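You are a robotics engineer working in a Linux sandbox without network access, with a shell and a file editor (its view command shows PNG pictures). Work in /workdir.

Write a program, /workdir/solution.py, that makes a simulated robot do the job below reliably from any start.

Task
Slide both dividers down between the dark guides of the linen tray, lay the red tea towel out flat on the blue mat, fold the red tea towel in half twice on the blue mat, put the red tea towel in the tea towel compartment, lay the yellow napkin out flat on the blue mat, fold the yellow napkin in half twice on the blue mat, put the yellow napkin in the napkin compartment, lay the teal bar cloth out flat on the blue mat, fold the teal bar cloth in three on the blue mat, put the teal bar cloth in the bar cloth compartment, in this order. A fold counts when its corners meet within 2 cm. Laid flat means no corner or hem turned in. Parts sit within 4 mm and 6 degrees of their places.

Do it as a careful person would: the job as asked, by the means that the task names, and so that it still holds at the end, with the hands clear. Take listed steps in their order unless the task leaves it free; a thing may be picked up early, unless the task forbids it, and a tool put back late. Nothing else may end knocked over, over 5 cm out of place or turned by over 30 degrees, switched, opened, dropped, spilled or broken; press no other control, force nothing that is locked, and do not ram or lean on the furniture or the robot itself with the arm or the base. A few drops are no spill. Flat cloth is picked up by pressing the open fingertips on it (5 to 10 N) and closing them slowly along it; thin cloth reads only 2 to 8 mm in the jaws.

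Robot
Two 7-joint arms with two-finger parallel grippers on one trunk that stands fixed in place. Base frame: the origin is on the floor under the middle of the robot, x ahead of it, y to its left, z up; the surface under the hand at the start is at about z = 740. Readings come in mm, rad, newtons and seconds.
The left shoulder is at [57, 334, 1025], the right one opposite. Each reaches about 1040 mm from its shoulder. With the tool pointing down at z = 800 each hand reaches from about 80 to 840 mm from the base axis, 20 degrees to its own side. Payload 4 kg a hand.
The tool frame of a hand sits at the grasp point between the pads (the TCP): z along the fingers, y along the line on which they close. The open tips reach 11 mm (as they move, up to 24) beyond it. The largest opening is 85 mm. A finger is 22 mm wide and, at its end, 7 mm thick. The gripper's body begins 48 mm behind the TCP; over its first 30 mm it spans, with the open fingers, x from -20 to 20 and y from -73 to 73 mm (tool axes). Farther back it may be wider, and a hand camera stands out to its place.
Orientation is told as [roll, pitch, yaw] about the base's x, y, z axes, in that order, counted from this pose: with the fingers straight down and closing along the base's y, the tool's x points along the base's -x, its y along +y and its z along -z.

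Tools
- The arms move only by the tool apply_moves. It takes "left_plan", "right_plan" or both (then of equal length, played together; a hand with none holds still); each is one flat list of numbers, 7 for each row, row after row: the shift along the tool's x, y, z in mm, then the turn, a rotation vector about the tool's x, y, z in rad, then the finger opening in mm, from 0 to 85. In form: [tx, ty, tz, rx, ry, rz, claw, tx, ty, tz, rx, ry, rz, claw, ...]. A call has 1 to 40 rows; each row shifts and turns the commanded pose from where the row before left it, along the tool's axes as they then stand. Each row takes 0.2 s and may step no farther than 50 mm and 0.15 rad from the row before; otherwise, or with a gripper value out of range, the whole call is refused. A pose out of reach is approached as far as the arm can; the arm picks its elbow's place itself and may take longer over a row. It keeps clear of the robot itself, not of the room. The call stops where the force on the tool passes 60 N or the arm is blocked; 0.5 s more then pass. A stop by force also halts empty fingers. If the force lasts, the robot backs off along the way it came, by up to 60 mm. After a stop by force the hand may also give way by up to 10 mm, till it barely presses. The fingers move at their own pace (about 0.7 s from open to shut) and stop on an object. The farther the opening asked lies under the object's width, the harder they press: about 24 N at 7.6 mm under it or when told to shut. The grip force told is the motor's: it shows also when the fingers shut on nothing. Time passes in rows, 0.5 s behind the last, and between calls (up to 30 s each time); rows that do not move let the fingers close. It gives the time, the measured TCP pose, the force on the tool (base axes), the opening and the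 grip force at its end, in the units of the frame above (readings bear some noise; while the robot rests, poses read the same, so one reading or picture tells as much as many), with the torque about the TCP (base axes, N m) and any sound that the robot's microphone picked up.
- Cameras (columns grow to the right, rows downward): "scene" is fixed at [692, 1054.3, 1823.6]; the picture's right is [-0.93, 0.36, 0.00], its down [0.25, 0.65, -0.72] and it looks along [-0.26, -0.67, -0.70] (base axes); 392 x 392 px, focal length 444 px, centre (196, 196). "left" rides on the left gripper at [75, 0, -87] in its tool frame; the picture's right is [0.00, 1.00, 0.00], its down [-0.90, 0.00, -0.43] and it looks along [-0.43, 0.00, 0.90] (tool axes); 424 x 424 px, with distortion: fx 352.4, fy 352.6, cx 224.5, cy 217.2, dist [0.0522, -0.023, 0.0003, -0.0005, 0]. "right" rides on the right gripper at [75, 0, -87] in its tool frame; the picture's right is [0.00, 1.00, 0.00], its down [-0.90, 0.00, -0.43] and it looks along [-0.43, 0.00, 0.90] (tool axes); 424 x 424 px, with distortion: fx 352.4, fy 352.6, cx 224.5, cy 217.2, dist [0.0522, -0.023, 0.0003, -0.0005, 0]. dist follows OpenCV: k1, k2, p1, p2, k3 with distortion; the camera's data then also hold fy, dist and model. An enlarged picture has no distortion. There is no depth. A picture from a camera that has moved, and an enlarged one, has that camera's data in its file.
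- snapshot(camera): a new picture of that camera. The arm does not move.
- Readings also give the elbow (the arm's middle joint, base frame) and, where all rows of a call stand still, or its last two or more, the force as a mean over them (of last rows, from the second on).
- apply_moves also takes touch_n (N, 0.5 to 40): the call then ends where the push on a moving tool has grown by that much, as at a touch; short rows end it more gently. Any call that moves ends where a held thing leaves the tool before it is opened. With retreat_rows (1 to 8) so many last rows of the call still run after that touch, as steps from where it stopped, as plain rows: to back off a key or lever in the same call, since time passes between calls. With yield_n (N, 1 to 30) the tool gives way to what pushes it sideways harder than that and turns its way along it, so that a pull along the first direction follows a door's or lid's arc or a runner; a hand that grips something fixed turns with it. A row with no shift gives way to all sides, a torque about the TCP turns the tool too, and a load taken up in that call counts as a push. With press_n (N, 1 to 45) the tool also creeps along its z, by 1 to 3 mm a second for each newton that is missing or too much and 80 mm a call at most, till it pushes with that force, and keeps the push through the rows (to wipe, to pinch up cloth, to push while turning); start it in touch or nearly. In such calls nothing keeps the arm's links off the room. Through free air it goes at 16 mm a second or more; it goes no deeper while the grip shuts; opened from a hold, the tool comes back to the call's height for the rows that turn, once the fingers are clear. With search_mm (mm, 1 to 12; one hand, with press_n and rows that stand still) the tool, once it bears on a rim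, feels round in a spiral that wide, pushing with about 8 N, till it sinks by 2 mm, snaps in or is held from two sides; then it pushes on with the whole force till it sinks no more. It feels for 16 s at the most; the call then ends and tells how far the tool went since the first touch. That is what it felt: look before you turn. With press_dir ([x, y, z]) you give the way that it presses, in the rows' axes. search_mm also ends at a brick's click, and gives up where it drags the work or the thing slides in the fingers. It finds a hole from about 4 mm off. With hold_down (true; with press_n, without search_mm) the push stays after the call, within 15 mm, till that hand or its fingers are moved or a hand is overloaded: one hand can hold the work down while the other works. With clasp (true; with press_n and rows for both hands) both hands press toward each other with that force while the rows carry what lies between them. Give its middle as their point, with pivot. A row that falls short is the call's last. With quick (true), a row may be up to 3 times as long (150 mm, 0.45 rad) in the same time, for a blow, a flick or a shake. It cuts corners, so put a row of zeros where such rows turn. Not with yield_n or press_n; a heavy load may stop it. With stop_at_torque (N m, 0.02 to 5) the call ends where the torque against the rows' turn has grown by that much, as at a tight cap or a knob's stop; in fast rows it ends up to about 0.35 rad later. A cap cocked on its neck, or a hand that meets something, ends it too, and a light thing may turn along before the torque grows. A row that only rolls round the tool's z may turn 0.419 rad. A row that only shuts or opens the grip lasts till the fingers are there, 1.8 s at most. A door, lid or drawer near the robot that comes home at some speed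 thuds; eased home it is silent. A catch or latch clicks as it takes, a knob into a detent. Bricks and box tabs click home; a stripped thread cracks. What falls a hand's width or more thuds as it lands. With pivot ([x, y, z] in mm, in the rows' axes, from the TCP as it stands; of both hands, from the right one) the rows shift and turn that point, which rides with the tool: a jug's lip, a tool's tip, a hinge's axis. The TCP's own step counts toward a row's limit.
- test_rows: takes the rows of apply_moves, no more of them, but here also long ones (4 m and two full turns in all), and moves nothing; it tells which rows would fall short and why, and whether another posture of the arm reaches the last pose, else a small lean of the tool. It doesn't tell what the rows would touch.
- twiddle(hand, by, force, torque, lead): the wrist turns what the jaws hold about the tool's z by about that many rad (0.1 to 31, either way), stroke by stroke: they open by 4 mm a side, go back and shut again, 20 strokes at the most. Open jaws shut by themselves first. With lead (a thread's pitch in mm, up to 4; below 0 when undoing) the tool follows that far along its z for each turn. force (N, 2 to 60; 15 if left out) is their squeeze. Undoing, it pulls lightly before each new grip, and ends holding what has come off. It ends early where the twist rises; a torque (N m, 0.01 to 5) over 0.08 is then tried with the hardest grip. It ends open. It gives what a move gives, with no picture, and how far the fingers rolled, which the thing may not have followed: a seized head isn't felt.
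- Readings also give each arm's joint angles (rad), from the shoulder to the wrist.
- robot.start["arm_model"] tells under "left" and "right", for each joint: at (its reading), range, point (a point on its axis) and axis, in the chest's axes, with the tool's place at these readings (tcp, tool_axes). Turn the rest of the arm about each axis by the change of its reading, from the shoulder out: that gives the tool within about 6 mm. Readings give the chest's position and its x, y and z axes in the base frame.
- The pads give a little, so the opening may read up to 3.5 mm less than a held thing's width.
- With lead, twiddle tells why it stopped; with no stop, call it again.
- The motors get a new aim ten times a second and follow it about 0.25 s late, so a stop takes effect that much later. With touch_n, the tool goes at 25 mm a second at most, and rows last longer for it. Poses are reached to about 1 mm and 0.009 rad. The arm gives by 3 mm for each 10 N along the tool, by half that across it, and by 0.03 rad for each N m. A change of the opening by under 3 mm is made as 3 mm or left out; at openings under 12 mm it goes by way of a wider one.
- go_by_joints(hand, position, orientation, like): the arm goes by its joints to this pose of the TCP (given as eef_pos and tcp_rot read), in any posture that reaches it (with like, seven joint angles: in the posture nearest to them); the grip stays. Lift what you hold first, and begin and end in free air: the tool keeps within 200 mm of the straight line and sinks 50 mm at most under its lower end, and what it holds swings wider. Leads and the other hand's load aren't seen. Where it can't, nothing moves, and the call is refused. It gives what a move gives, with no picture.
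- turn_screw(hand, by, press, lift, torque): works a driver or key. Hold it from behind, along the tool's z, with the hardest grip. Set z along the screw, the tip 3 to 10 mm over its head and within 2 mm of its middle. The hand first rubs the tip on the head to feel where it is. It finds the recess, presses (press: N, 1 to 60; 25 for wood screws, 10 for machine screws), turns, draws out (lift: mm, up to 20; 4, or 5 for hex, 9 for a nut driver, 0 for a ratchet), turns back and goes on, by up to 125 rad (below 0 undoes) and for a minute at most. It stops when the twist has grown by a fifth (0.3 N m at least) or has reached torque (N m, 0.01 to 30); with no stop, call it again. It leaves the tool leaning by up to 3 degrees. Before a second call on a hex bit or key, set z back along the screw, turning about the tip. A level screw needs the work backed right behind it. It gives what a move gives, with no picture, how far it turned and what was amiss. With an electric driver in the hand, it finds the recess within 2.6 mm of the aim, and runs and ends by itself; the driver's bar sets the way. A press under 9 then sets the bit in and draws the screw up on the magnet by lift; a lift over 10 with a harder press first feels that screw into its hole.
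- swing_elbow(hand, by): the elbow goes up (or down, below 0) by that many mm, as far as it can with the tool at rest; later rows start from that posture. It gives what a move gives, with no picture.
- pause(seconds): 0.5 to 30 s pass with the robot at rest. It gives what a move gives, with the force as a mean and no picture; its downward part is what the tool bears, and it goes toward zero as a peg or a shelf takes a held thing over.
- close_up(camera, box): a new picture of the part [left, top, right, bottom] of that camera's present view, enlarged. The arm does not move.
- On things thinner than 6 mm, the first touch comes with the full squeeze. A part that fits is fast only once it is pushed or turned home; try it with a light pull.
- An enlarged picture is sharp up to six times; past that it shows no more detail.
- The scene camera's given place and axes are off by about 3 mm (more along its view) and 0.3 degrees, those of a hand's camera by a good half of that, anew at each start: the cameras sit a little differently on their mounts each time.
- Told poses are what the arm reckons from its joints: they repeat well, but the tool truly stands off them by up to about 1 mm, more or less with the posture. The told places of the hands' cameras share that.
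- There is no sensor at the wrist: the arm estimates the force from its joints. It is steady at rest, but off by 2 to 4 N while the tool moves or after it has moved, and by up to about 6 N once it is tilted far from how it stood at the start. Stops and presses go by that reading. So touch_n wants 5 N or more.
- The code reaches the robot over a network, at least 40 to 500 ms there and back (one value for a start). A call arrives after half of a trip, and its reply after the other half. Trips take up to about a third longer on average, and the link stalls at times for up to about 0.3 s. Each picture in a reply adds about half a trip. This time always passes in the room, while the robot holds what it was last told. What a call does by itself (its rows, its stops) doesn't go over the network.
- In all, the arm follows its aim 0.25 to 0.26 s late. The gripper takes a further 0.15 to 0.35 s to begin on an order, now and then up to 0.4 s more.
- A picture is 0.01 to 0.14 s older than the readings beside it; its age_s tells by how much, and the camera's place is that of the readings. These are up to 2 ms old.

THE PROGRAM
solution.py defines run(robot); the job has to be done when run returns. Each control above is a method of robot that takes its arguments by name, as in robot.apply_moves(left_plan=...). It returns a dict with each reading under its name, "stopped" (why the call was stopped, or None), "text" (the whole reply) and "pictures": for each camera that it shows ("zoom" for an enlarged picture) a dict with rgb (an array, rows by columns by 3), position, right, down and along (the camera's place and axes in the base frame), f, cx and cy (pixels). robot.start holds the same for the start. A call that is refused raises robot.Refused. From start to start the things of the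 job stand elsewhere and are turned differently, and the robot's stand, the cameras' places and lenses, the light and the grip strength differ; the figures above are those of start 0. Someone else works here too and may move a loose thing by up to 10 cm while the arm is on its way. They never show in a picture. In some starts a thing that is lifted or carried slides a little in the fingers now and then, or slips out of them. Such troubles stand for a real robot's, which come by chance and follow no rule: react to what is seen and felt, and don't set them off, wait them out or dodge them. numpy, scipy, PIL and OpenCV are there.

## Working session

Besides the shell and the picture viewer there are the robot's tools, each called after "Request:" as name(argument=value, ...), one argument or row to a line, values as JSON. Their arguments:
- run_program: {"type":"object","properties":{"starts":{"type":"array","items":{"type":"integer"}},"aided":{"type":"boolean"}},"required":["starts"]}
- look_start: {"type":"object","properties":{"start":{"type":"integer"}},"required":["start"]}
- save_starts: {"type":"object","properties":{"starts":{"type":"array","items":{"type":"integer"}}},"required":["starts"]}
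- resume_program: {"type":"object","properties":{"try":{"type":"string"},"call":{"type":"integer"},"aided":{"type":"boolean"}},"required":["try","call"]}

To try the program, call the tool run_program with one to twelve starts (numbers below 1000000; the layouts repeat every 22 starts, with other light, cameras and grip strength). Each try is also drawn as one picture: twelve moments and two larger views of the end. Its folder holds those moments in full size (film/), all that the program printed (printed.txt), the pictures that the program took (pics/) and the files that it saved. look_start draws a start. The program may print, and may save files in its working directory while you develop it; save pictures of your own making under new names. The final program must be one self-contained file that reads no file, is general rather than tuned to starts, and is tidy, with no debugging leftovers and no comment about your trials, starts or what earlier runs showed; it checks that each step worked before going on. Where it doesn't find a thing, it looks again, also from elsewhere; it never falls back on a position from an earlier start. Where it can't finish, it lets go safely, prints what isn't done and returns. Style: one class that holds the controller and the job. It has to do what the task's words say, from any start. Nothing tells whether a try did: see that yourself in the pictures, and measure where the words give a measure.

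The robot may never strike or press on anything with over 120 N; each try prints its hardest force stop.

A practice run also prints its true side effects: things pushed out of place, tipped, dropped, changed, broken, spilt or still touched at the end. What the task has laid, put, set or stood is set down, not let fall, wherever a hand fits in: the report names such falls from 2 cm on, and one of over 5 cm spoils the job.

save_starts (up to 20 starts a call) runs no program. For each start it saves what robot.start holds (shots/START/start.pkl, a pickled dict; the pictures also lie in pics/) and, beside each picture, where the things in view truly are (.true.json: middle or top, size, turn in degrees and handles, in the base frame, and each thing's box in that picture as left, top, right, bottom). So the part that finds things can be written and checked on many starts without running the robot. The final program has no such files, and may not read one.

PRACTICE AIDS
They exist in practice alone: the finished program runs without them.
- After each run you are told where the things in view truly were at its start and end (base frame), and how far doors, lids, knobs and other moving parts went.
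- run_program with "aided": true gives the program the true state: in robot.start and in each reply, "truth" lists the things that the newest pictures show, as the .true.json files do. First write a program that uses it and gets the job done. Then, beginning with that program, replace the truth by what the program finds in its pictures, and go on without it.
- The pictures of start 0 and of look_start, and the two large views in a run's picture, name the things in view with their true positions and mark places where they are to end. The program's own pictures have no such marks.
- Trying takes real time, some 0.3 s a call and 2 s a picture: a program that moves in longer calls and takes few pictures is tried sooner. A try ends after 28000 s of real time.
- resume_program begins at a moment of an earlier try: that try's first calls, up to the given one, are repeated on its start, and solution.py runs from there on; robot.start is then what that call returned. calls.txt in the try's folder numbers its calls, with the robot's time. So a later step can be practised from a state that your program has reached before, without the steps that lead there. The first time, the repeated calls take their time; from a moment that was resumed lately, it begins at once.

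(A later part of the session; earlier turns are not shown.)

```bash
cd /workdir; sed -n 340,392p dev/p1_head.py; sed -n 1,20p dev/p2_core.py; cat dev/p3_tray.py
```

```text
# A box is the vector [x, y, z, yaw, pitch, roll].  A view is a camera's place, a level, and the
# points on that level behind the outline of what the camera sees of bamboo.

def box_axes(box):
    return Rotation.from_euler("ZYX", box[3:]).as_matrix()


def box_corners(box, size):
    return box[:3] + np.array(list(itertools.product((-0.5, 0.5), repeat=3))) * size @ box_axes(box).T


def footprint(box, size):
    return cv2.convexHull(box_corners(box, size)[:, :2].astype(np.float32))[:, 0].astype(float)


def off_box(views, box, size):
    """How far each point of the views lies outside a box's outline."""
    corners, distances = box_corners(box, size), []
    for eye, z, points in views:
        shadow = eye[:2] + (corners[:, :2] - eye[:2]) * (eye[2] - z) / (eye[2] - corners[:, 2:])
        hull = shadow[cv2.convexHull(shadow.astype(np.float32), returnPoints=False)[:, 0]]
        out = -normal((np.roll(hull, -1, 0) - hull).T)
        out /= np.linalg.norm(out, axis=0)
        distances.append((points @ out - (hull * out.T).sum(1)).max(1))
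    return np.concatenate(distances)


def fit_box(views, box, size, free, scales):
    """The box that fits the views best when its `free` entries may change, with ever less regard for strays."""
    box, units = box.copy(), np.array([1, 1, 1, 0.007, 0.007, 0.05])[free]

    def misfit(x):
        trial = box.copy()
        trial[free] += x * units
        return np.r_[off_box(views, trial, size), 0.05 * x]

    for scale in scales:
        box[free] += units * optimize.least_squares(misfit, np.zeros(len(free)), loss="arctan", f_scale=scale, max_nfev=15, ftol=1e-4).x
    return box


def view_of(pic, mask, seen, places, z):
    contours = cv2.findContours(mask.astype(np.uint8), cv2.RETR_EXTERNAL, cv2.CHAIN_APPROX_NONE)[0]
    columns, rows = np.vstack([np.zeros((0, 1, 2), int), *contours])[::3, 0].T
    inside = ndimage.binary_erosion(seen, iterations=4)[rows, columns]
    return pic["position"], z, places[rows[inside], columns[inside]]


def without(views, dropped):
    parts = np.split(dropped, np.cumsum([len(points) for _, _, points in views])[:-1])
    return [(eye, z, points[~part]) for (eye, z, points), part in zip(views, parts)]


class LinenJob:
    def __init__(self, robot):
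        self.robot = robot
        self.reading = robot.start
        self.grip = {hand: 85.0 for hand in HANDS}
        self.mount = {hand: np.zeros(6) for hand in HANDS}
        self.mat = np.array([440., 0.])
        self.mat_turn = 0.0
        self.level = 742.0
        self.tray = self.tray_as_shown = None
        self.obstacles = []
        self.variant = {}
        self.random = np.random.default_rng(0)

    # ------------------------------------------------------------------ moving

    def pose(self, hand):
        axes = Rotation.from_euler("xyz", self.reading[hand + "_tcp_rot"]).as_matrix() @ DOWN
        up = -axes[:, 2]
        pose = pose_at(self.reading[hand + "_eef_pos"], 0, 0, unit(up[:2]) * np.arctan2(np.hypot(*up[:2]), up[2]))

    # ------------------------------------------------------------------ the tray and its dividers

    def tray_patch(self, pic, places):
        """The tray's patch on a grid of places, without narrow things beside it (None without it), and the grid's seen part."""
        patch, seen = patch_of(pic, "bamboo", places, self.level + 46)
        if patch is None:
            return None, seen
        step = places[1, 0, 0] - places[0, 0, 0]
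        core = patch & (distance_to(~patch & seen) * step > 66)
        near = distance_to(core) * step < 96
        return (patch & near if (patch & near).sum() * step ** 2 > 35000 else None), seen & (near | ~patch)

    def tray_in_scene(self):
        """The tray's box as the scene camera shows it."""
        pic, places = self.picture("scene"), grid(self.tray[:2], 400, 2.0)
        patch, seen = self.tray_patch(pic, places)
        views = [view_of(pic, np.zeros_like(seen) if patch is None else patch, seen, places, self.level + 46)]
        boxes = [fit_box(views, self.tray, TRAY, [0, 1, 3], scales) for scales in ((3,), (40, 12, 4))]
        return max(boxes, key=lambda box: (np.abs(off_box(views, box, TRAY)) < 5).sum())

    def tray_has_moved(self):
        corners = box_corners(self.tray_in_scene(), TRAY)
        return all(np.abs(corners - box_corners(box, TRAY)).max() > 22 for box in (self.tray, self.tray_as_shown))

    def in_tray(self, along, height):
        return self.tray[:3] + [*along * heading(self.tray[3]), height - TRAY[2] / 2]

    def tray_at(self, middle):
        """The tray's box from a close look at a place, or None; its dark guides tell which way round it stands."""
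        for _ in range(3):
            places, views, pics, covered = grid(middle, 420), [], [], []
            for shift, yaw in ((-40, -OUTWARD), (40, np.pi - OUTWARD)):
                self.travel(eased({"right": pose_at(middle + [0, shift], self.level + 400, yaw)})[0], 85)
                pics.append(self.picture("right"))
                patch, seen = self.tray_patch(pics[-1], places)
                if patch is None:
                    return None
                views.append(view_of(pics[-1], patch, seen, places, self.level + 46))
                covered.append(places[patch])
            centre, size, turn = cv2.minAreaRect(np.vstack(covered).astype(np.float32))
            tray = np.array([*centre, self.level + 22, np.radians(turn + 90 * (size[0] < size[1])), 0, 0])
            tray = fit_box(views, tray, TRAY, [0, 1, 3], (15, 4))
            if np.linalg.norm(tray[:2] - middle) < 50 and (np.abs(off_box(views, tray, TRAY)) < 3).mean() > 0.6:
                posts = np.array([[slot + a, b] for slot in SLOTS for a in (-7, 7) for b in (-136, 136)]) @ box_axes(tray)[:2, :2].T
                light = [np.median([sample(pic, (tray[:2] + way * posts)[None], tray[2])[0][0, :, 2] for pic in pics]) for way in (1, -1)]
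                return tray + [0, 0, 0, np.pi * (light[0] > light[1]), 0, 0]
            middle = tray[:2]
        return None

    def find_tray(self):
        for middle in self.sightings(lambda pic, places: self.tray_patch(pic, places)[0]):
            self.tray = self.tray_at(middle)
            if self.tray is not None:
                self.tray_as_shown = self.tray_in_scene()
                return
        raise Stuck("the linen tray is not to be seen")

    def strips_in(self, pic, places):
        """The long patches of bamboo outside the tray on a grid of places, and the grid's seen part."""
        tint, seen = sample(pic, places, self.level + 24)
        step = places[1, 0, 0] - places[0, 0, 0]
        off_tray = off_box([(pic["position"], self.level + 24, places.reshape(-1, 2))], self.tray, TRAY).reshape(seen.shape)
        seen &= off_tray > 4 + 4 * step
        yellow = colour_masks(tint, "yellow")[1] & seen & (tint[..., 2] > np.log(60))
        seen &= distance_to(ndimage.binary_opening(yellow)) * step > 30
        bamboo = colour_masks(tint, "bamboo")[0]
        shaded = self.on_mat(places, -20) & (tint[..., 1] < 0.02) & (distance_to(bamboo) * step < 18)
        labels = ndimage.label((bamboo | shaded) & seen, np.ones((3, 3)))[0]
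        long = [k + 1 for k, spans in enumerate(ndimage.find_objects(labels)) if max(s.stop - s.start for s in spans) * step > 60]
        return np.where(np.isin(labels, long), labels, 0), seen

    def dividers_in(self, pics, middle):
        """The boxes of the dividers that the pictures show."""
        places, views, guesses, found = grid(middle, 280, 0.8), [], [], []
        for pic in pics:
            labels, seen = self.strips_in(pic, places)
            views.append(view_of(pic, labels > 0, seen, places, self.level + 24))
            for label in np.unique(labels)[1:]:
                centre, size, turn = cv2.minAreaRect(places[labels == label].astype(np.float32))
                yaw = np.radians(turn + 90 * (size[0] < size[1]))
                if max(size) > 200:
                    guesses += [np.array([*centre + across * normal(heading(yaw)), self.level + z, yaw, 0, roll])
                                for across in np.arange(-(min(size) // 16), min(size) // 16 + 1) * 8
                                for z, roll in ((22, 0), (21, np.pi / 2), (3, np.pi / 2), (16, 1), (16, -1))]

        def worth(box, leeway):
            off = off_box(views, box, DIVIDER)
            return (np.abs(off) < leeway).sum() - 2 * (off < -2 * leeway).sum()

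        while guesses and len(found) < 2:
            guesses.sort(key=lambda box: -worth(box, 4))
            box = max((fit_box(views, box, DIVIDER, list(range(6)), (6, 1.5)) for box in guesses[:6]), key=lambda box: worth(box, 1.5))
            if worth(box, 1.5) < 60 * len(pics):
                break
            if abs(wrapped(box[5], np.pi)) < 0.2 and abs(box[4]) < 0.05:
                upright = np.r_[box[:2], self.level + (20 if self.on_mat(box[:2]) else 24), box[3], 0, 0]
                box = fit_box(views, upright, DIVIDER, [0, 1, 3], (2,))
            slid = box + np.arange(-16, 16.1, 0.5)[:, None] * np.r_[box_axes(box)[:, 0], 0, 0, 0]
            worths = np.array([worth(box, 2) for box in slid])
            box = np.average(slid, 0, np.exp((worths - worths.max()) / 4))
            found.append(box)
            views = without(views, off_box(views, box, DIVIDER) < 3)
        return found

    def find_dividers(self, near):
        """The dividers that are not in the tray, sought first at a place if one is given."""
        def spotted(pic, places):
            labels = self.strips_in(pic, places)[0] * (np.linalg.norm(places - self.mat, axis=2) < 560)
            labels *= places[..., 0] > self.mat[0] - MAT_SIZE[0] / 2
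            return main_part(labels, labels > 0) if labels.any() else None

        for middle in itertools.chain([] if near is None else [near], self.sightings(spotted)):
            for _ in range(2):
                pics = []
                for shift in (-110, 30):
                    self.travel(self.view_poses(HANDS, middle + [shift, 0], 110, 290), 85)
                    pics += [self.picture(hand) for hand in HANDS]
                found = self.dividers_in(pics, middle)
                if not found:
                    break
                if np.linalg.norm(found[0][:2] - middle) < 90:
                    return found
                middle = found[0][:2]
        raise Stuck("a divider is not to be seen")

    @staticmethod
    def lie_of(box):
        """Whether a divider stands on its edge, and its axis that points up."""
        axes = box_axes(box)
        standing = bool(abs(axes[2, 2]) > 0.8)
        up = axes[:, 2 if standing else 1]
        return standing, up * np.sign(up[2])

    @staticmethod
    def holding(hold, centre, yaw, tilt=0.0):
        """The pose of a hand that holds a divider on edge, off its middle and leaning along it."""
        offset, lean = hold
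        return pose_at(centre[:2] + offset * heading(yaw), centre[2] + 2 - offset * tilt, yaw, (lean + tilt) * heading(yaw))

    def plan_hold(self, hand, box, goal, across):
        """How a hand can take a divider from its box to a goal: (cost, hold, pose that takes it, yaw at the goal), or None."""
        standing, up = self.lie_of(box)
        options = sorted((abs(offset) / 130 + abs(lean) + 12 * tip, (offset, lean), tip)
                         for offset, lean, tip in itertools.product((0, 40, -40, 80, -80), (0, 0.2, -0.2, 0.4, -0.4), (0, 0.06, 0.12, 0.2)))
        for (cost, hold, tip), yaw, later in itertools.product(options, yaws_across(hand, box[:2], normal(heading(box[3]))),
                                                               yaws_across(hand, goal[:2], across)):
            side = normal(heading(yaw))
            tip *= np.sign(side @ (SHOULDER[hand] - box[:3])[:2])
            take = shifted(self.holding(hold, box[:3] - 9 * (not standing) * up, yaw, up[:2] @ heading(yaw)),
                           [*22 * tip * side * standing, 0, 0, *side * (tip + np.arcsin(side @ up[:2]) * (not standing))])
            poses = [shifted(pose, [0, 0, z]) for pose in (take, self.holding(hold, goal, later)) for z in (0, 75)]
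            if all(faults({hand: pose}).max() < 6 and wrist_room(hand, pose) > 0.25 for pose in poses):
                return cost, hold, take, later
        return None

    def take_divider(self, hand, box, pose):
        """Grip a divider and draw it up.  True if the hand has it."""
        standing = self.lie_of(box)[0]
        opening, width = (26, DIVIDER[1]) if standing else (56, DIVIDER[2])
        if not self.travel(eased({hand: shifted(pose, [0, 0, 110]), OTHER[hand]: self.rest_pose(OTHER[hand])})[0], opening):
            return False
        pic, places = self.picture(hand), grid(box[:2], 150, 0.8)
        labels, seen = self.strips_in(pic, places)
        if (np.abs(off_box([view_of(pic, labels > 0, seen, places, self.level + 24)], box, DIVIDER)) < 3).sum() < 50:
            return False
        self.move({hand: shifted(pose, [0, 0, 30])})
        if not self.move({hand: pose}, step=6, touch_n=7):
            if self.pose(hand)[2] > pose[2] + 9:
                return False
            self.nudge([hand], [0, 0, 3])
        self.set_fingers([hand], 0)
        if abs(self.width(hand) - width) > 5:
            self.let_go([hand], opening)
            return False
        return self.move({hand: shifted(pose, [0, 0, 45])}, eased({hand: at_height(pose, self.level + 105)})[0], step=25) and self.holds([hand])

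    def bring_divider(self, hand, hold, centre, yaw):
        """Carry the held divider level to a place."""
        now = self.pose(hand)
        first = now[:3] - [*hold[0] * heading(now[3]), 0]
        return self.move(*[eased({hand: self.holding(hold, first + share * (centre - first), now[3] + share * (yaw - now[3]))})[0]
                           for share in np.linspace(0, 1, 2 + int(abs(yaw - now[3]) / 0.5))[1:]])

    def stand_divider(self, hand, hold, spot, yaw):
        """Set the held divider down on its edge."""
        pose = self.holding(hold, spot, yaw)
        if self.bring_divider(hand, hold, spot + [0, 0, 85], yaw) and self.move({hand: shifted(pose, [0, 0, 35])}):
            self.move({hand: shifted(pose, [0, 0, -8])}, step=5, touch_n=8)
            self.set_fingers([hand], 0, 0, 0, press_n=5)
        self.let_go([hand], 30)

    def turn_on_edge(self, giver, offset, spot):
        """Pass a divider that is held flat to the other hand, which takes it by its faces; gives that hand's hold."""
        taker = OTHER[giver]
        centre, along = spot + [0, 0, 90], np.array([1., 0.])
        yaws = {hand: yaws_across(hand, centre[:2], normal(along))[0] for hand in HANDS}
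        grips = {giver: offset * heading(yaws[giver])}
        grips[taker] = grips[giver] - 70 * np.copysign(1, grips[giver] @ along) * along
        ups = {hand: np.array([0, SIDE[hand], 1]) / np.sqrt(2) for hand in HANDS}

        def at(hand, back):
            tips = centre + [*grips[hand], 0] + back * ups[hand]
            return pose_at(tips, tips[2], yaws[hand], (0, SIDE[hand] * np.pi / 4))

        self.set_fingers([taker], 40)
        if not (self.move({giver: at(giver, -5)}) and self.move({taker: at(taker, 150)}, {taker: at(taker, 40)})
                and self.move({taker: at(taker, 2)}, step=6, touch_n=7)):
            return None
        self.set_fingers([taker], 0)
        if not self.holds([taker]):
            return None
        self.set_fingers([giver], 60)
        self.move({giver: at(giver, 150)}, {giver: self.rest_pose(giver)})
        return grips[taker] @ heading(yaws[taker]), 0.0

    def slide_in(self, hold, seat, yaw):
        """Lower the held divider between its guides, one end first.  True if it is home."""
        def at(shift, height, tilt):
            return {"right": self.holding(hold, seat + [*shift * heading(yaw), height], yaw, tilt)}

        if not (self.bring_divider("right", hold, seat + [0, 0, 85], yaw) and self.move(at(-1.5, 62, 0.07))) or self.tray_has_moved():
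            return False
        for first in (-1.5, -5.5):
            self.move(at(first, 39, 0.07), step=5, touch_n=8)
            if self.pose("right")[2] < at(first, 44, 0.07)["right"][2]:
                break
            self.move(at(first, 58, 0.07), at(first - 4, 58, 0.07))
        self.move(at(first, 39, 0.07))
        free = self.force("right")
        for shift in np.arange(first + 1.5, 9, 1.25):
            self.move(at(shift, 39, 0.07))
            if (free - self.force("right"))[:2] @ heading(yaw) > 4:
                break
        shift = (self.pose("right")[:2] - at(0, 39, 0.07)["right"][:2]) @ heading(yaw) - 2.2
        self.move(at(shift, 39, 0.07), at(shift, 24, 0), at(shift, -8, 0), step=5, touch_n=9)
        if self.holds(["right"]):
            self.set_fingers(["right"], 0, 0, 0, press_n=8)
        if self.holds(["right"]) and self.pose("right")[2] > seat[2] + 12:
            self.nudge(["right"], [0, 0, 60], step=25)
            return False
        self.let_go(["right"], 26)
        if not self.is_seated(seat, yaw):
            return False
        self.tray[:2] += np.clip(shift, -3, 3) * heading(yaw)
        return True

    def is_seated(self, seat, yaw):
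        """Feel whether a divider's top edge is level with the rim near both of its ends."""
        for way in (1, -1):
            pose = self.holding((90 * way, 0), seat + [0, 0, DIVIDER[2] / 2 - 2], yaw)
            self.travel(eased({"right": shifted(pose, [0, 0, 45])}, 20)[0], 0)
            missed = self.move(eased({"right": shifted(pose, [0, 0, -7])}, 20)[0], step=5, touch_n=8)
            height = self.pose("right")[2] - pose[2]
            self.nudge(["right"], [0, 0, 50])
            if missed or abs(height) > 4.5:
                return False
        return True

    def fit_divider(self, slot):
        """Bring a divider from wherever it is, and however it lies, between the guides of a slot."""
        spot = np.array([self.mat[0], np.clip(-60, self.mat[1] - 90, self.mat[1] + 90), self.level + 20])
        near = None
        for attempt in range(12):
            if attempt % 4 == 3 or self.tray_has_moved():
                self.find_tray()
            seat, across = self.in_tray(slot, 28), heading(self.tray[3])
            found = self.find_dividers(near)
            if len(found) == 2 and not self.obstacles:
                self.obstacles = [footprint(np.r_[(found[0] + found[1])[:3] / 2, found[0][3], 0, 0], np.array([180, 100, 20]))]
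            box = min(found, key=lambda box: box[0] + 200 * (not self.lie_of(box)[0]))
            near, standing = box[:2], self.lie_of(box)[0]
            errands = [("right", seat, 0)] * standing + [("left", spot, 1), ("right", spot, 1.1)]
            plans = [(plan[0] + price, hand, goal, *plan[1:]) for hand, goal, price in errands
                     for plan in [self.plan_hold(hand, box, goal, across)] if plan]
            if not plans:
                raise Stuck("a divider is out of reach")
            _, hand, goal, hold, pose, yaw = min(plans, key=lambda plan: plan[0])
            if not self.take_divider(hand, box, pose):
                continue
            if not standing:
                hold, hand = self.turn_on_edge(hand, hold[0], spot), OTHER[hand]
                yaw = yaws_across(hand, spot[:2], across)[0]
                if hold is None:
                    self.give_up_hold(HANDS)
                    near = spot[:2]
                    continue
            if goal is seat and self.slide_in(hold, seat, yaw):
                return
            near = None
            if self.holds([hand]):
                self.stand_divider(hand, hold, spot, yaw)
                near = spot[:2]
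        raise Stuck("a divider does not go between its guides")
```

```bash
cd /workdir; cat dev/p4_cloth.py
```

```text
    # ------------------------------------------------------------------ handling cloth

    def work_fingers(self, hands, widths, draws, force):
        """Press the fingertips on the cloth and take them through the widths.

        A hand with a way in `draws` moves so that its finger on that side stays in its place."""
        for _ in range(3):
            now, first = self.poses(hands), min(self.width(hand) for hand in hands)
            path = [{hand: shifted(now[hand], [*draws.get(hand, np.zeros(2)) * (first - width) / 2, tip_rise(first) - tip_rise(width)])
                     for hand in hands} for width in widths]
            downward = {"press_dir": (-axes_of(*now.values())[2]).tolist()} if len(now) == 1 else {}
            if self.play(path, widths, press_n=force, **downward):
                return
            reached = min(self.width(hand) for hand in hands)
            widths = [reached] * 3 + [width for width in widths[:-1] if (width - reached) * (widths[-1] - reached) > 0] + widths[-1:]

    def pinch(self, poses, opening, draws={}, lift=(0, 0, 30), pile=0.0):
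        """Pinch the cloth at the given poses and raise it a little.  True if every hand has it.

        A hand that comes up empty tries again, with a wider bite, where its fingers met."""
        def at(height):
            return {hand: at_height(pose, self.level + height + pile * (height > 10) + 11 * np.sin(np.linalg.norm(pose[4:])) - tip_rise(opening))
                    for hand, pose in poses.items()}

        hands = list(poses)
        if not self.travel(eased(at(65), 20)[0], opening):
            return False
        for _ in range(3):
            if not self.move(at(32)):
                break
            self.move(at(7), step=5, touch_n=7)
            if any(self.pose(hand)[2] > pose[2] and self.force(hand)[2] > 4 for hand, pose in at(16).items()):
                break
            self.work_fingers(poses, [opening] * 5 + [*np.arange(opening - 5, 12, -5), 0, 0, 0], draws, 10)
            shut = {hand: at_height(pose, max(pose[2], self.level + 5)) for hand, pose in self.poses(hands).items()}
            self.move({hand: shifted(pose, lift) for hand, pose in shut.items()})
            if self.holds(hands):
                return True
            poses, opening, draws = {hand: shut[hand] for hand in hands if not self.holds([hand])}, min(opening + 8, 85), {}
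            self.grip.update(dict.fromkeys(poses, opening))
            self.move({**shut, **at(32)})
        return False

    def holds(self, hands):
        return all(self.width(hand) > 0.6 for hand in hands)

    def let_go(self, hands, opening=36.0):
        self.set_fingers(hands, opening)
        self.nudge(hands, [0, 0, 60], step=30)

    def give_up_hold(self, hands=HANDS):
        """Trail whatever the hands still hold down on the mat, and let go."""
        hands = sorted(hands, key=lambda hand: (self.holds([hand]), self.pose(hand)[2]))
        for hand in hands:
            pose = self.pose(hand)
            if hand == hands[-1] and self.holds([hand]):
                height = pose[2] - self.level
                toward = unit(self.mat - pose[:2]) * min(height, np.linalg.norm(self.mat - pose[:2]) + 60) * (height > 70)
                self.move(eased({hand: pose_at(pose[:2] + toward, self.level + 25, pose[3])})[0], step=30)
            self.set_fingers([hand], 50)
            self.nudge([hand], [0, 0, 30] - 50 * axes_of(self.pose(hand))[:, 2], step=30)
            self.move({hand: self.rest_pose(hand)})

    def plan_lay(self, holds, inward, span, landings, profile, face=1):
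        """A way to lift a cloth by two holds, keep them `span` apart and trail it down, with its cost.

        A hold is a spot and the direction in which the fingers close.  The cloth lies toward `inward`.
        The profile gives the way down as (distance to go, height, lean)."""
        drafts = []
        for (left, right), (trail, end, price) in itertools.product((holds, holds[::-1]), landings):
            line, centre = left[0] - right[0], (left[0] + right[0]) / 2
            outward = -face * np.sign(cross(line, inward)) * normal(line)
            turn = wrapped(bearing(trail) - bearing(outward))
            top, height = end - profile[0][0] * trail, profile[0][1]
            keys = [(centre, 0, 0, np.linalg.norm(line), 0, 20), (centre, 60, 0, span - 3, 0, 4),
                    ((2 * centre + top) / 3, max(height * 0.6, 80), 0.25, span - 3, 0, 1),
                    ((centre + 2 * top) / 3, height * 0.9, 0.65, span - 3, 0, 1), (top, height, 1, span - 3, 0, 1)]
            keys += [(end - back * trail, z, 1, span, lean, 1 if back else 8) for back, z, lean in profile]
            for yaws in itertools.product(yaws_across("left", *left), yaws_across("right", *right)):
                stations = [({hand: pose_at(middle + SIDE[hand] * apart / 2 * heading(bearing(line) + turn * share),
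                                            self.level + z, yaw + turn * share, lean * trail)
                              for hand, yaw in zip(HANDS, yaws)}, rocking) for middle, z, share, apart, lean, rocking in keys]
                drafts.append((stations, price + 0.1 * abs(turn)))
        return best_way(drafts)

    def line_of_hands(self):
        return self.pose("left")[:2] - self.pose("right")[:2]

    def tension(self):
        return (self.force("right") - self.force("left"))[:2] @ unit(self.line_of_hands()) / 2

    def stretch(self, longest):
        """Part the hands till the cloth between them is just taut; gives by how much they have parted."""
        line = self.line_of_hands()
        for _ in range(3 * (self.tension() < 3.5)):
            room = longest - np.linalg.norm(self.line_of_hands())
            parted = {hand: shifted(self.pose(hand), SIDE[hand] * room / 2 * unit(line)) for hand in HANDS}
            if room < 5 or self.move(parted, step=5, touch_n=5) or self.tension() > 1.8 or not self.holds(HANDS):
                break
        return self.line_of_hands() - line - (1.5 * np.clip(self.tension(), 0, 14) + 2) * unit(line)

    # ------------------------------------------------------------------ spreading
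    # The cloth is hung up by a pinch in its middle.  A corner that hangs out is taken flat between the
    # pads, and the free hand runs down its hem to the next corner.  So no corner gets a crease.

    def work_place(self):
        return np.array([self.mat[0], np.clip(0, self.mat[1] - 110, self.mat[1] + 20)])

    def is_free(self, spot):
        """Whether fingers can come down on a spot: on the table or in a compartment, and clear of the divider rest."""
        along, across = (spot - self.tray[:2]) @ box_axes(self.tray)[:2, :2]
        if abs(across) < INSIDE[1] / 2 - 40 and abs(along) < INSIDE[0] / 2 - 40:
            return np.abs(along - np.array(SLOTS)).min() > 40
        return spot[0] > self.mat[0] - MAT_SIZE[0] / 2 - 5 and all(
            depth_in(box, spot) < -28 for box in self.obstacles + [footprint(self.tray, TRAY)])

    def find_cloth(self, colour):
        """The shape of a cloth, wherever it lies."""
        for middle in self.sightings(lambda pic, places: patch_of(pic, colour, places, self.level + 10)[0]):
            hand = "left" if middle[1] > -100 else "right"
            for _ in range(2):
                self.travel(self.view_poses([hand], middle, 10), 85)
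                shape = self.shape_in([self.picture(hand)], colour, middle)
                if shape is None or shape["whole"]:
                    break
                middle = shape["middle"]
            if shape is not None:
                return shape
        raise Stuck(f"the {CLOTHS[colour]['name']} is not to be seen")

    def hang_up(self, shape, colour):
        """Pinch a cloth off its middle, so that one corner hangs lowest, and hold it up over the mat.

        Gives the hand that has it, or None."""
        outline, diagonal, drafts = shape["outline"], np.hypot(*CLOTHS[colour]["size"]), []
        offsets = (outline[::12] - shape["middle"]) * self.random.uniform(0.3, 0.5, (len(outline[::12]), 1))
        spots = shape["middle"] + offsets
        merits = np.array([min(depth_in(outline, spot), 30.) * self.is_free(spot) for spot in spots])
        merits += (merits > 12) * np.linalg.norm(offsets, axis=1) / 2
        for index in [*np.argsort(-merits)[:3], np.argmin(spots[:, 0] + 1000 * (merits <= 12))]:
            for hand, across in itertools.product(HANDS, (AHEAD, LEFTWARD)):
                for yaw in yaws_across(hand, spots[index], across) if merits[index] > 8 else ():
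                    stations = [(pose_at(spots[index], self.level, yaw), 20), (pose_at(spots[index], self.level + 60, yaw), 20),
                                (pose_at((3 * spots[index] + self.work_place()) / 4, self.level + 0.8 * diagonal, yaw), 1),
                                (pose_at(self.work_place(), self.level + min(diagonal, 420), SIDE[hand] * 0.85 * np.pi), 1)]
                    drafts.append(([({hand: pose}, rocking) for pose, rocking in stations], 0.3 * (hand == "right") - merits[index] / 100))
        way, _ = best_way(drafts, 6)
        if way is None:
            raise Stuck(f"the {CLOTHS[colour]['name']} is out of reach")
        (hand,) = way[0]
        self.travel({OTHER[hand]: self.rest_pose(OTHER[hand])})
        return hand if self.pinch(way[0], 44, pile=14) and self.move(*way[2:], step=35) and self.holds([hand]) else None

    def side_view(self, hand, colour, azimuth):
        """Look from the side at a cloth that hangs low over the mat.

        Gives the camera's place; for each downward tip of the outline, the lines of sight to it and
        to its edges; and a test that tells which places the cloth may fill."""
        axis, out = self.work_place(), heading(azimuth)
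        pose = pose_at(axis, self.level + 75, azimuth + SIDE[hand] * np.pi, 0.77 * out)
        self.move(eased({hand: shifted(pose, np.r_[265 * out, 118] - axes_of(pose) @ CAMERA)})[0], grip=85)
        pic = self.picture(hand)
        eye, places = pic["position"], grid((0, self.level + 60), (160, 120))
        xy, z = axis + places[..., :1] * normal(out), places[..., 1]
        behind = lifted(pic, xy, np.minimum(z, eye[2] - 1)[..., None], self.level)
        tint, seen = sample(pic, xy, z)
        seen &= np.linalg.norm(behind - xy, axis=-1) < 750
        maybe, sure = colour_masks(tint, colour)
        hides_mat = self.on_mat(behind, -6) & (tint[..., :2] @ MAT_TINT < 0.55 * MAT_TINT @ MAT_TINT)
        labels, _ = ndimage.label(ndimage.binary_opening(seen & (hides_mat | maybe & (distance_to(sure) < 24)), np.ones((2, 2))))
        parts = np.flatnonzero(np.bincount(labels[sure])[1:] > 40) + 1
        inner, tips = ndimage.binary_erosion(seen, iterations=3), []
        for label in parts:
            outline = outline_of(labels == label, places)
            heights = outline[:, 1] + 1e-6 * np.arange(len(outline))
            for index in np.flatnonzero(heights == ndimage.minimum_filter1d(heights, 31, mode="wrap")):
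                tip, *edges = points = outline[(index + np.array([0, -26, 26])) % len(outline)]
                if inner[tuple(np.round(tip - places[0, 0]).astype(int))] and cross(*(edges - tip)) < 60:
                    tips.append(np.c_[axis + points[:, :1] * normal(out), points[:, 1]] - eye)

        def may_fill(points):
            hits = eye + (points - eye) * ((axis - eye[:2]) @ out) / ((points - eye)[:, :2] @ out)[:, None]
            cells = np.c_[(hits[:, :2] - axis) @ normal(out), hits[:, 2]] - places[0, 0]
            return ndimage.map_coordinates(np.isin(labels, parts) | ~seen, cells.T, order=0, cval=1)

        self.hook("view", eye, tips)
        return eye, sorted(tips, key=lambda sights: sights[0, 2])[:5], may_fill

    def corner_holds(self, hand, colour):
        """The ways to take a corner of the cloth that hangs from the other hand.

        Each tells the holder's yaw that turns the corner's edge to this hand, the spot to take as seen from the
        holder, the hand's roll, the slant of the far hem, a cost, and what share of the fingers may meet cloth."""
        side, holder = SIDE[hand], self.pose(OTHER[hand])
        azimuths = sorted(side * np.array([0.75, 1.3, 1.85]), key=lambda azimuth: abs(azimuth - bearing(self.pose(hand)[4:])))
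        eyes, tips, tests = zip(*[self.side_view(hand, colour, azimuth) for azimuth in azimuths])
        lowest = min([eye[2] + found[0][0, 2] for eye, found in zip(eyes, tips) if found], default=0)
        for sights in itertools.product(*tips):
            tip, miss = meeting_point(eyes, [sight[0] for sight in sights])
            if miss > 4 or tip[2] < self.level + 8:
                continue
            hems, misfit = hems_at(tip, eyes, sights)
            for near, far in (hems, hems[::-1]):
                face, spot = np.cross(near, far), tip + 13 * near + 14 * far
                out = unit(normal(face[:2])) * np.sign(normal(face[:2]) @ (near - far)[:2])
                x, y, _ = axes_of(pose_at(spot, 0, bearing(out) + np.pi, 1.5 * out)).T
                roll = np.clip(np.arctan((face @ x) / (face @ y)), -0.6, 0.6)
                jaws = spot + (JAWS + [0, 0, 12]) @ axes_of(pose_at(spot, 0, bearing(out) + np.pi + roll, 1.5 * out)).T
                risk = np.all([may_fill(jaws) for may_fill in tests], 0).mean()
                cost = miss / 10 + 2 * misfit + 0.7 * far[2] + face[2] ** 2 + (tip[2] - lowest) / 60 + max(0, (holder[:2] - tip[:2]) @ out) / 80
                self.hook("tip", tip, miss, misfit, cost, risk, wrapped(side * 1.35 - bearing(out)))
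                for turn in wrapped(side * 1.35 - bearing(out)) + np.array([0, 2, -2]) * np.pi:
                    if wrist_room(OTHER[hand], shifted(holder, [0, 0, 0, turn])) > 0.25:
                        yield dict(yaw=holder[3] + turn, spot=spun(spot - holder[:3], turn), roll=roll, slant=np.arcsin(far[2]),
                                   cost=cost + 0.05 * abs(turn), risk=risk + 0.1 * (abs(turn) > 0.9))

    def turn_holder(self, holder, z, yaw, rise=0.0):
        """Hold the cloth at a height and a yaw, leaning so that the hand can still go up by `rise`, and let it settle."""
        self.move({holder: at_height(eased({holder: pose_at(self.work_place(), z + rise, yaw)})[0][holder], z)}, step=20)
        self.set_fingers([holder], *[0] * 6)

    def choose_corner(self, hand, colour):
        """Turn the hanging cloth till a corner shows that the fingers can reach freely.

        Gives the best way to take a tip, marked as sure if it is such a corner; None if no tip shows."""
        holder, options, yaws = OTHER[hand], [], []
        for _ in range(5):
            now = self.pose(holder)
            eye, tips, _ = self.side_view(hand, colour, SIDE[hand] * 0.75)
            rise = self.level + 60 - eye[2] - tips[0][0, 2] if tips else -90
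            if abs(rise) < 20 or now[2] + rise < self.level + 130:
                break
            self.turn_holder(holder, now[2] + rise, now[3], 80)
        for look in range(4):
            if yaws:
                unseen = [option for option in options if np.abs(wrapped(option["yaw"] - np.array(yaws))).min() > 0.4]
                if look > 1 and options and min([option["cost"] for option in unseen], default=2) > 1.5:
                    break
                unseen.append(dict(cost=1.9, yaw=SIDE[holder] * (0.2 * np.pi + (abs(yaws[-1]) + 0.9) % (1.5 * np.pi))))
                self.turn_holder(holder, self.pose(holder)[2], min(unseen, key=lambda option: option["cost"])["yaw"], 80)
            if not self.holds([holder]):
                return None
            yaws.append(self.pose(holder)[3])
            options = [option for option in options if abs(wrapped(option["yaw"] - yaws[-1])) > 0.4] + list(self.corner_holds(hand, colour))
            options.sort(key=lambda option: option["cost"] + 3 * option["risk"])
            for option in options:
                if option["risk"] < 0.12 + 0.05 * look and option["cost"] + 3 * option["risk"] < 1.45 + 0.1 * look:
                    return dict(option, sure=True)
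        return dict(options[0], sure=False) if options else None

    def take_tip(self, hand, colour, hold):
        """Take a tip of the cloth that the other hand holds up.  True if the hand has it."""
        holder, out = OTHER[hand], heading(SIDE[hand] * 1.35)
        self.hook("choice", hold)
        pose = pose_at(self.work_place() + hold["spot"][:2], self.level + 150, SIDE[hand] * (1.35 + np.pi) + hold["roll"], 1.5 * out)
        self.move({hand: shifted(pose, [*190 * out, 40])}, grip=38)
        self.turn_holder(holder, pose[2] - hold["spot"][2], hold["yaw"])
        pose[:3], ahead = self.pose(holder)[:3] + hold["spot"], axes_of(pose)[:, 2]
        self.move({hand: shifted(pose, -70 * ahead)}, {hand: shifted(pose, (12 if hold["sure"] else 20) * ahead)}, step=28)
        self.hook("at tip", hand)
        self.set_fingers([hand], 0)
        if not self.holds([hand]):
            self.move({hand: shifted(pose, -150 * ahead)})
        return self.holds([hand])

    def holds_one_layer(self, hand, colour):
        return self.holds([hand]) and self.width(hand) < CLOTHS[colour]["thickness"] + 0.3

    def tracing(self, hand, top, down, back):
        """The level pose of a hand at the hem that hangs from the other one."""
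        lean = np.clip(np.arctan2(down, back), 1.1, 1.38) if down > 150 else 1.38
        return {hand: pose_at(top[:2] + [0, SIDE[hand] * back], top[2] - down, SIDE[hand] * OUTWARD, (0, SIDE[hand] * lean))}

    def presenting(self, hand, colour, lean):
        """The pose from which a hand lets a cloth hang by its corner, with a hem toward the other hand."""
        z = self.level + np.hypot(*CLOTHS[colour]["size"]) + 20
        return eased({hand: pose_at(self.work_place(), z, SIDE[hand] * np.pi / 2, (0, SIDE[hand] * min(lean, 1.2)))}, 5)[0]

    def present(self, holder, colour, lean):
        """Let the cloth hang from one hand, with the other one open and ready beside it."""
        self.grip[OTHER[holder]] = 40
        self.move({**self.presenting(holder, colour, lean), **self.tracing(OTHER[holder], self.presenting(holder, colour, 0)[holder], 100, 190)}, step=30)
        self.set_fingers([holder], *[0] * 5)

    def hand_over(self, hand, colour):
        """Raise the hand that has a corner, rolling it with the cloth while the other one swings round and lets go."""
        other, side = OTHER[hand], SIDE[hand]
        low, high, top = self.pose(hand), self.pose(other), self.presenting(hand, colour, 0)[hand]
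        way = []
        for share in (1 / 3, 2 / 3, 1):
            pose = low + share * (pose_at(top, top[2], top[3] + side * (np.pi - 2.1), (0, side * 1.4)) - low)
            apart = min(np.linalg.norm(high[:3] - low[:3]) * (1 - 0.25 * share), 330 - 130 * share)
            swung = pose[:3] + [-apart * np.sin(2.1 * share), -35 * side * share, apart * np.cos(2.1 * share)]
            way.append(eased({hand: pose, other: np.r_[swung, high[3:]]})[0])
        if not self.move(*way, step=30):
            return False
        self.set_fingers([other], 50)
        self.nudge([other], [0, -side * 120, 30])
        return self.holds([hand])

    def trace_hem(self, hand, colour, lengths, held, lean):
        """Run loose jaws down the hem from the other hand, which has `held` of it, and take the next corner.

        Whether the hem is still between the pads is felt by shutting them.  They back away from it till they
        lose it, and so learn where to take it near its edge.  Gives which of the lengths it has, or None."""
        holder, gap = OTHER[hand], CLOTHS[colour]["thickness"] + 7
        self.present(holder, colour, lean)
        top = self.pose(holder)

        def at(along, back):
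            return self.tracing(hand, top, np.sqrt(along ** 2 - back ** 2), back)

        def slide(*stations):
            path = [self.poses([hand])] + self.path_through(stations, 18)
            self.play(path + path[-1:] * 4, [gap] * (len(path) + 3) + [0])
            self.hook("slid", hand)
            return self.holds([hand]) and self.width(hand) < gap - 2

        def slide_from_top(end, back, bow=8):
            self.move(self.tracing(hand, top, top[2] - self.pose(hand)[2], 170), self.tracing(hand, top, 30, 90), grip=40)
            self.move(at(30, -4), step=20)
            self.hook("enter", hand)
            return slide(at(end / 2, back / 2 - bow), at(end, back))

        length, end = lengths[0], lengths[0] - held - 20
        back = next((back for back in (0.3 * end - 40, 0.2 * end - 50) if self.holds([holder]) and slide_from_top(end, back)), None)
        if back is None:
            return None
        if lengths[-1] > length and slide(at(end + lengths[-1] - length, back + 16)):
            length, end, back = lengths[-1], end + lengths[-1] - length, back + 16
        if self.holds([hand]) or slide_from_top(end, back):
            while back < 150 and slide(at(end - 50, back - 8), at(end, back + 14)):
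                back += 14
        taken = any(slide_from_top(end, back - margin, bow) and self.holds_one_layer(hand, colour) for margin, bow in ((6, 10), (16, 20)))
        return length if taken else None

    def lay_out(self, tracer, colour, slant):
        """Draw the hem between the hands level and taut, trail the cloth down on the mat and let go.

        The hands lean far out at first, so that the pull goes through the very hem.  Then they tilt forward:
        as the hem goes slack, it falls away from the cloth.  The first corner lands as it lies in the jaws."""
        holder, now, (width, depth) = OTHER[tracer], self.poses(), CLOTHS[colour]["size"]
        span, room = np.linalg.norm(now[holder][:3] - now[tracer][:3]), max(MAT_SIZE[1] - width - 40, 0) / 2
        end = self.mat + [depth - 176, np.clip(60 - self.mat[1], 0, room)]
        cramped = {"left": 0, "right": np.interp(end[1] - width / 2 - footprint(self.tray, TRAY)[:, 1].max(), [80, 200], [0.45, 0])}
        wide = {holder: 1.45, tracer: max(slant, 0) + 0.5}
        low = {holder: 1.45, tracer: 0.45 - cramped[tracer]}
        aside = SIDE[holder] * (np.pi / 2 + 0.85 * np.clip(slant, 0, 0.9))
        landing = np.r_[aside + SIDE[holder] * np.pi / 2, (1 - cramped[holder]) * heading(aside)]

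        def station(to_go, z, span, tilt, leans, swing=np.pi / 2, landed=0.0):
            half = span / 2 * np.array([0, SIDE[holder] * np.sin(swing), np.cos(swing)])
            poses = {hand: shifted(tilted(pose_at(end - [to_go, 0], self.level + z, SIDE[hand] * yaw, (0, SIDE[hand] * leans[hand])), tilt), way * half)
                     for hand, yaw, way in ((holder, np.pi / 2, 1), (tracer, OUTWARD, -1))}
            poses[holder][3:] += landed * (landing - poses[holder][3:])
            return eased(poses)[0]

        def taut():
            return np.linalg.norm(self.line_of_hands() + self.stretch(width - 5))

        height = (now[holder][2] + now[tracer][2]) / 2 - self.level
        if not self.move(station(depth / 2, height + 10, span - 8, 0, {holder: 1.3, tracer: 1.3}, 0.8),
                         station(depth / 2, depth + 30, span - 8, 0, wide), step=30):
            return False
        span = taut()
        self.hook("taut", span)
        if not (self.holds(HANDS) and self.move(station(depth / 2 + 30, depth + 30, span, 0.8, wide), station(depth + 35, depth + 20, span - 2, 0.8, low), step=30)):
            return False
        span = taut()
        self.hook("taut", span)
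        way = [station(to_go, 18 + share * (depth - 36), span + 5 * landed, 0.7, low, landed=landed)
               for to_go, share, landed in ((depth + 20, 1, 0), (0.66 * depth + 28, 0.66, 0.4), (0.33 * depth + 30, 0.3, 0.8), (25, 0.04, 1), (0, 0, 1))]
        if not (self.holds(HANDS) and self.move(*way, step=30)):
            return False
        self.hook("down")
        self.set_fingers(HANDS, 21)
        drawn = shifted(self.pose(holder), [34, SIDE[holder] * (28 - 45 * cramped[holder]), 8])
        self.move({**station(-52, 16, span, 0.5, low, landed=1), holder: drawn},
                  {**station(-58, 80, span, 0.3, low, landed=1), holder: shifted(drawn, [0, 0, 70])}, step=20)
        return True

    def open_in_air(self, shape, colour):
        """Take a cloth up, get hold of both ends of a long hem and lay it down by these.

        A hold that proves not to be on a corner still serves to hang the cloth anew, with another tip lowest."""
        holder = self.hang_up(shape, colour)
        for _ in range(4):
            hold = holder and self.choose_corner(OTHER[holder], colour)
            if hold is None:
                return False
            if not self.take_tip(OTHER[holder], colour, hold):
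                continue
            lengths, slant = sorted(set(CLOTHS[colour]["size"])), hold["slant"]
            while True:
                holder, length = OTHER[holder], None
                if not self.hand_over(holder, colour):
                    return False
                sure = hold["sure"] and self.holds_one_layer(holder, colour)
                for lean, held in ((0.55, 26), (0.25, 46)) * sure:
                    length = self.trace_hem(OTHER[holder], colour, lengths, held, slant + lean)
                    if length is not None or not self.holds([holder]):
                        break
                if length is None or not self.holds(HANDS):
                    break
                if length == lengths[-1]:
                    return self.lay_out(OTHER[holder], colour, slant)
                lengths, slant = lengths[1:], 0
            if not self.holds([holder]):
                return False
            self.present(holder, colour, 0)
            self.turn_holder(holder, self.pose(holder)[2], SIDE[holder] * 0.85 * np.pi, 80)
        return False
```

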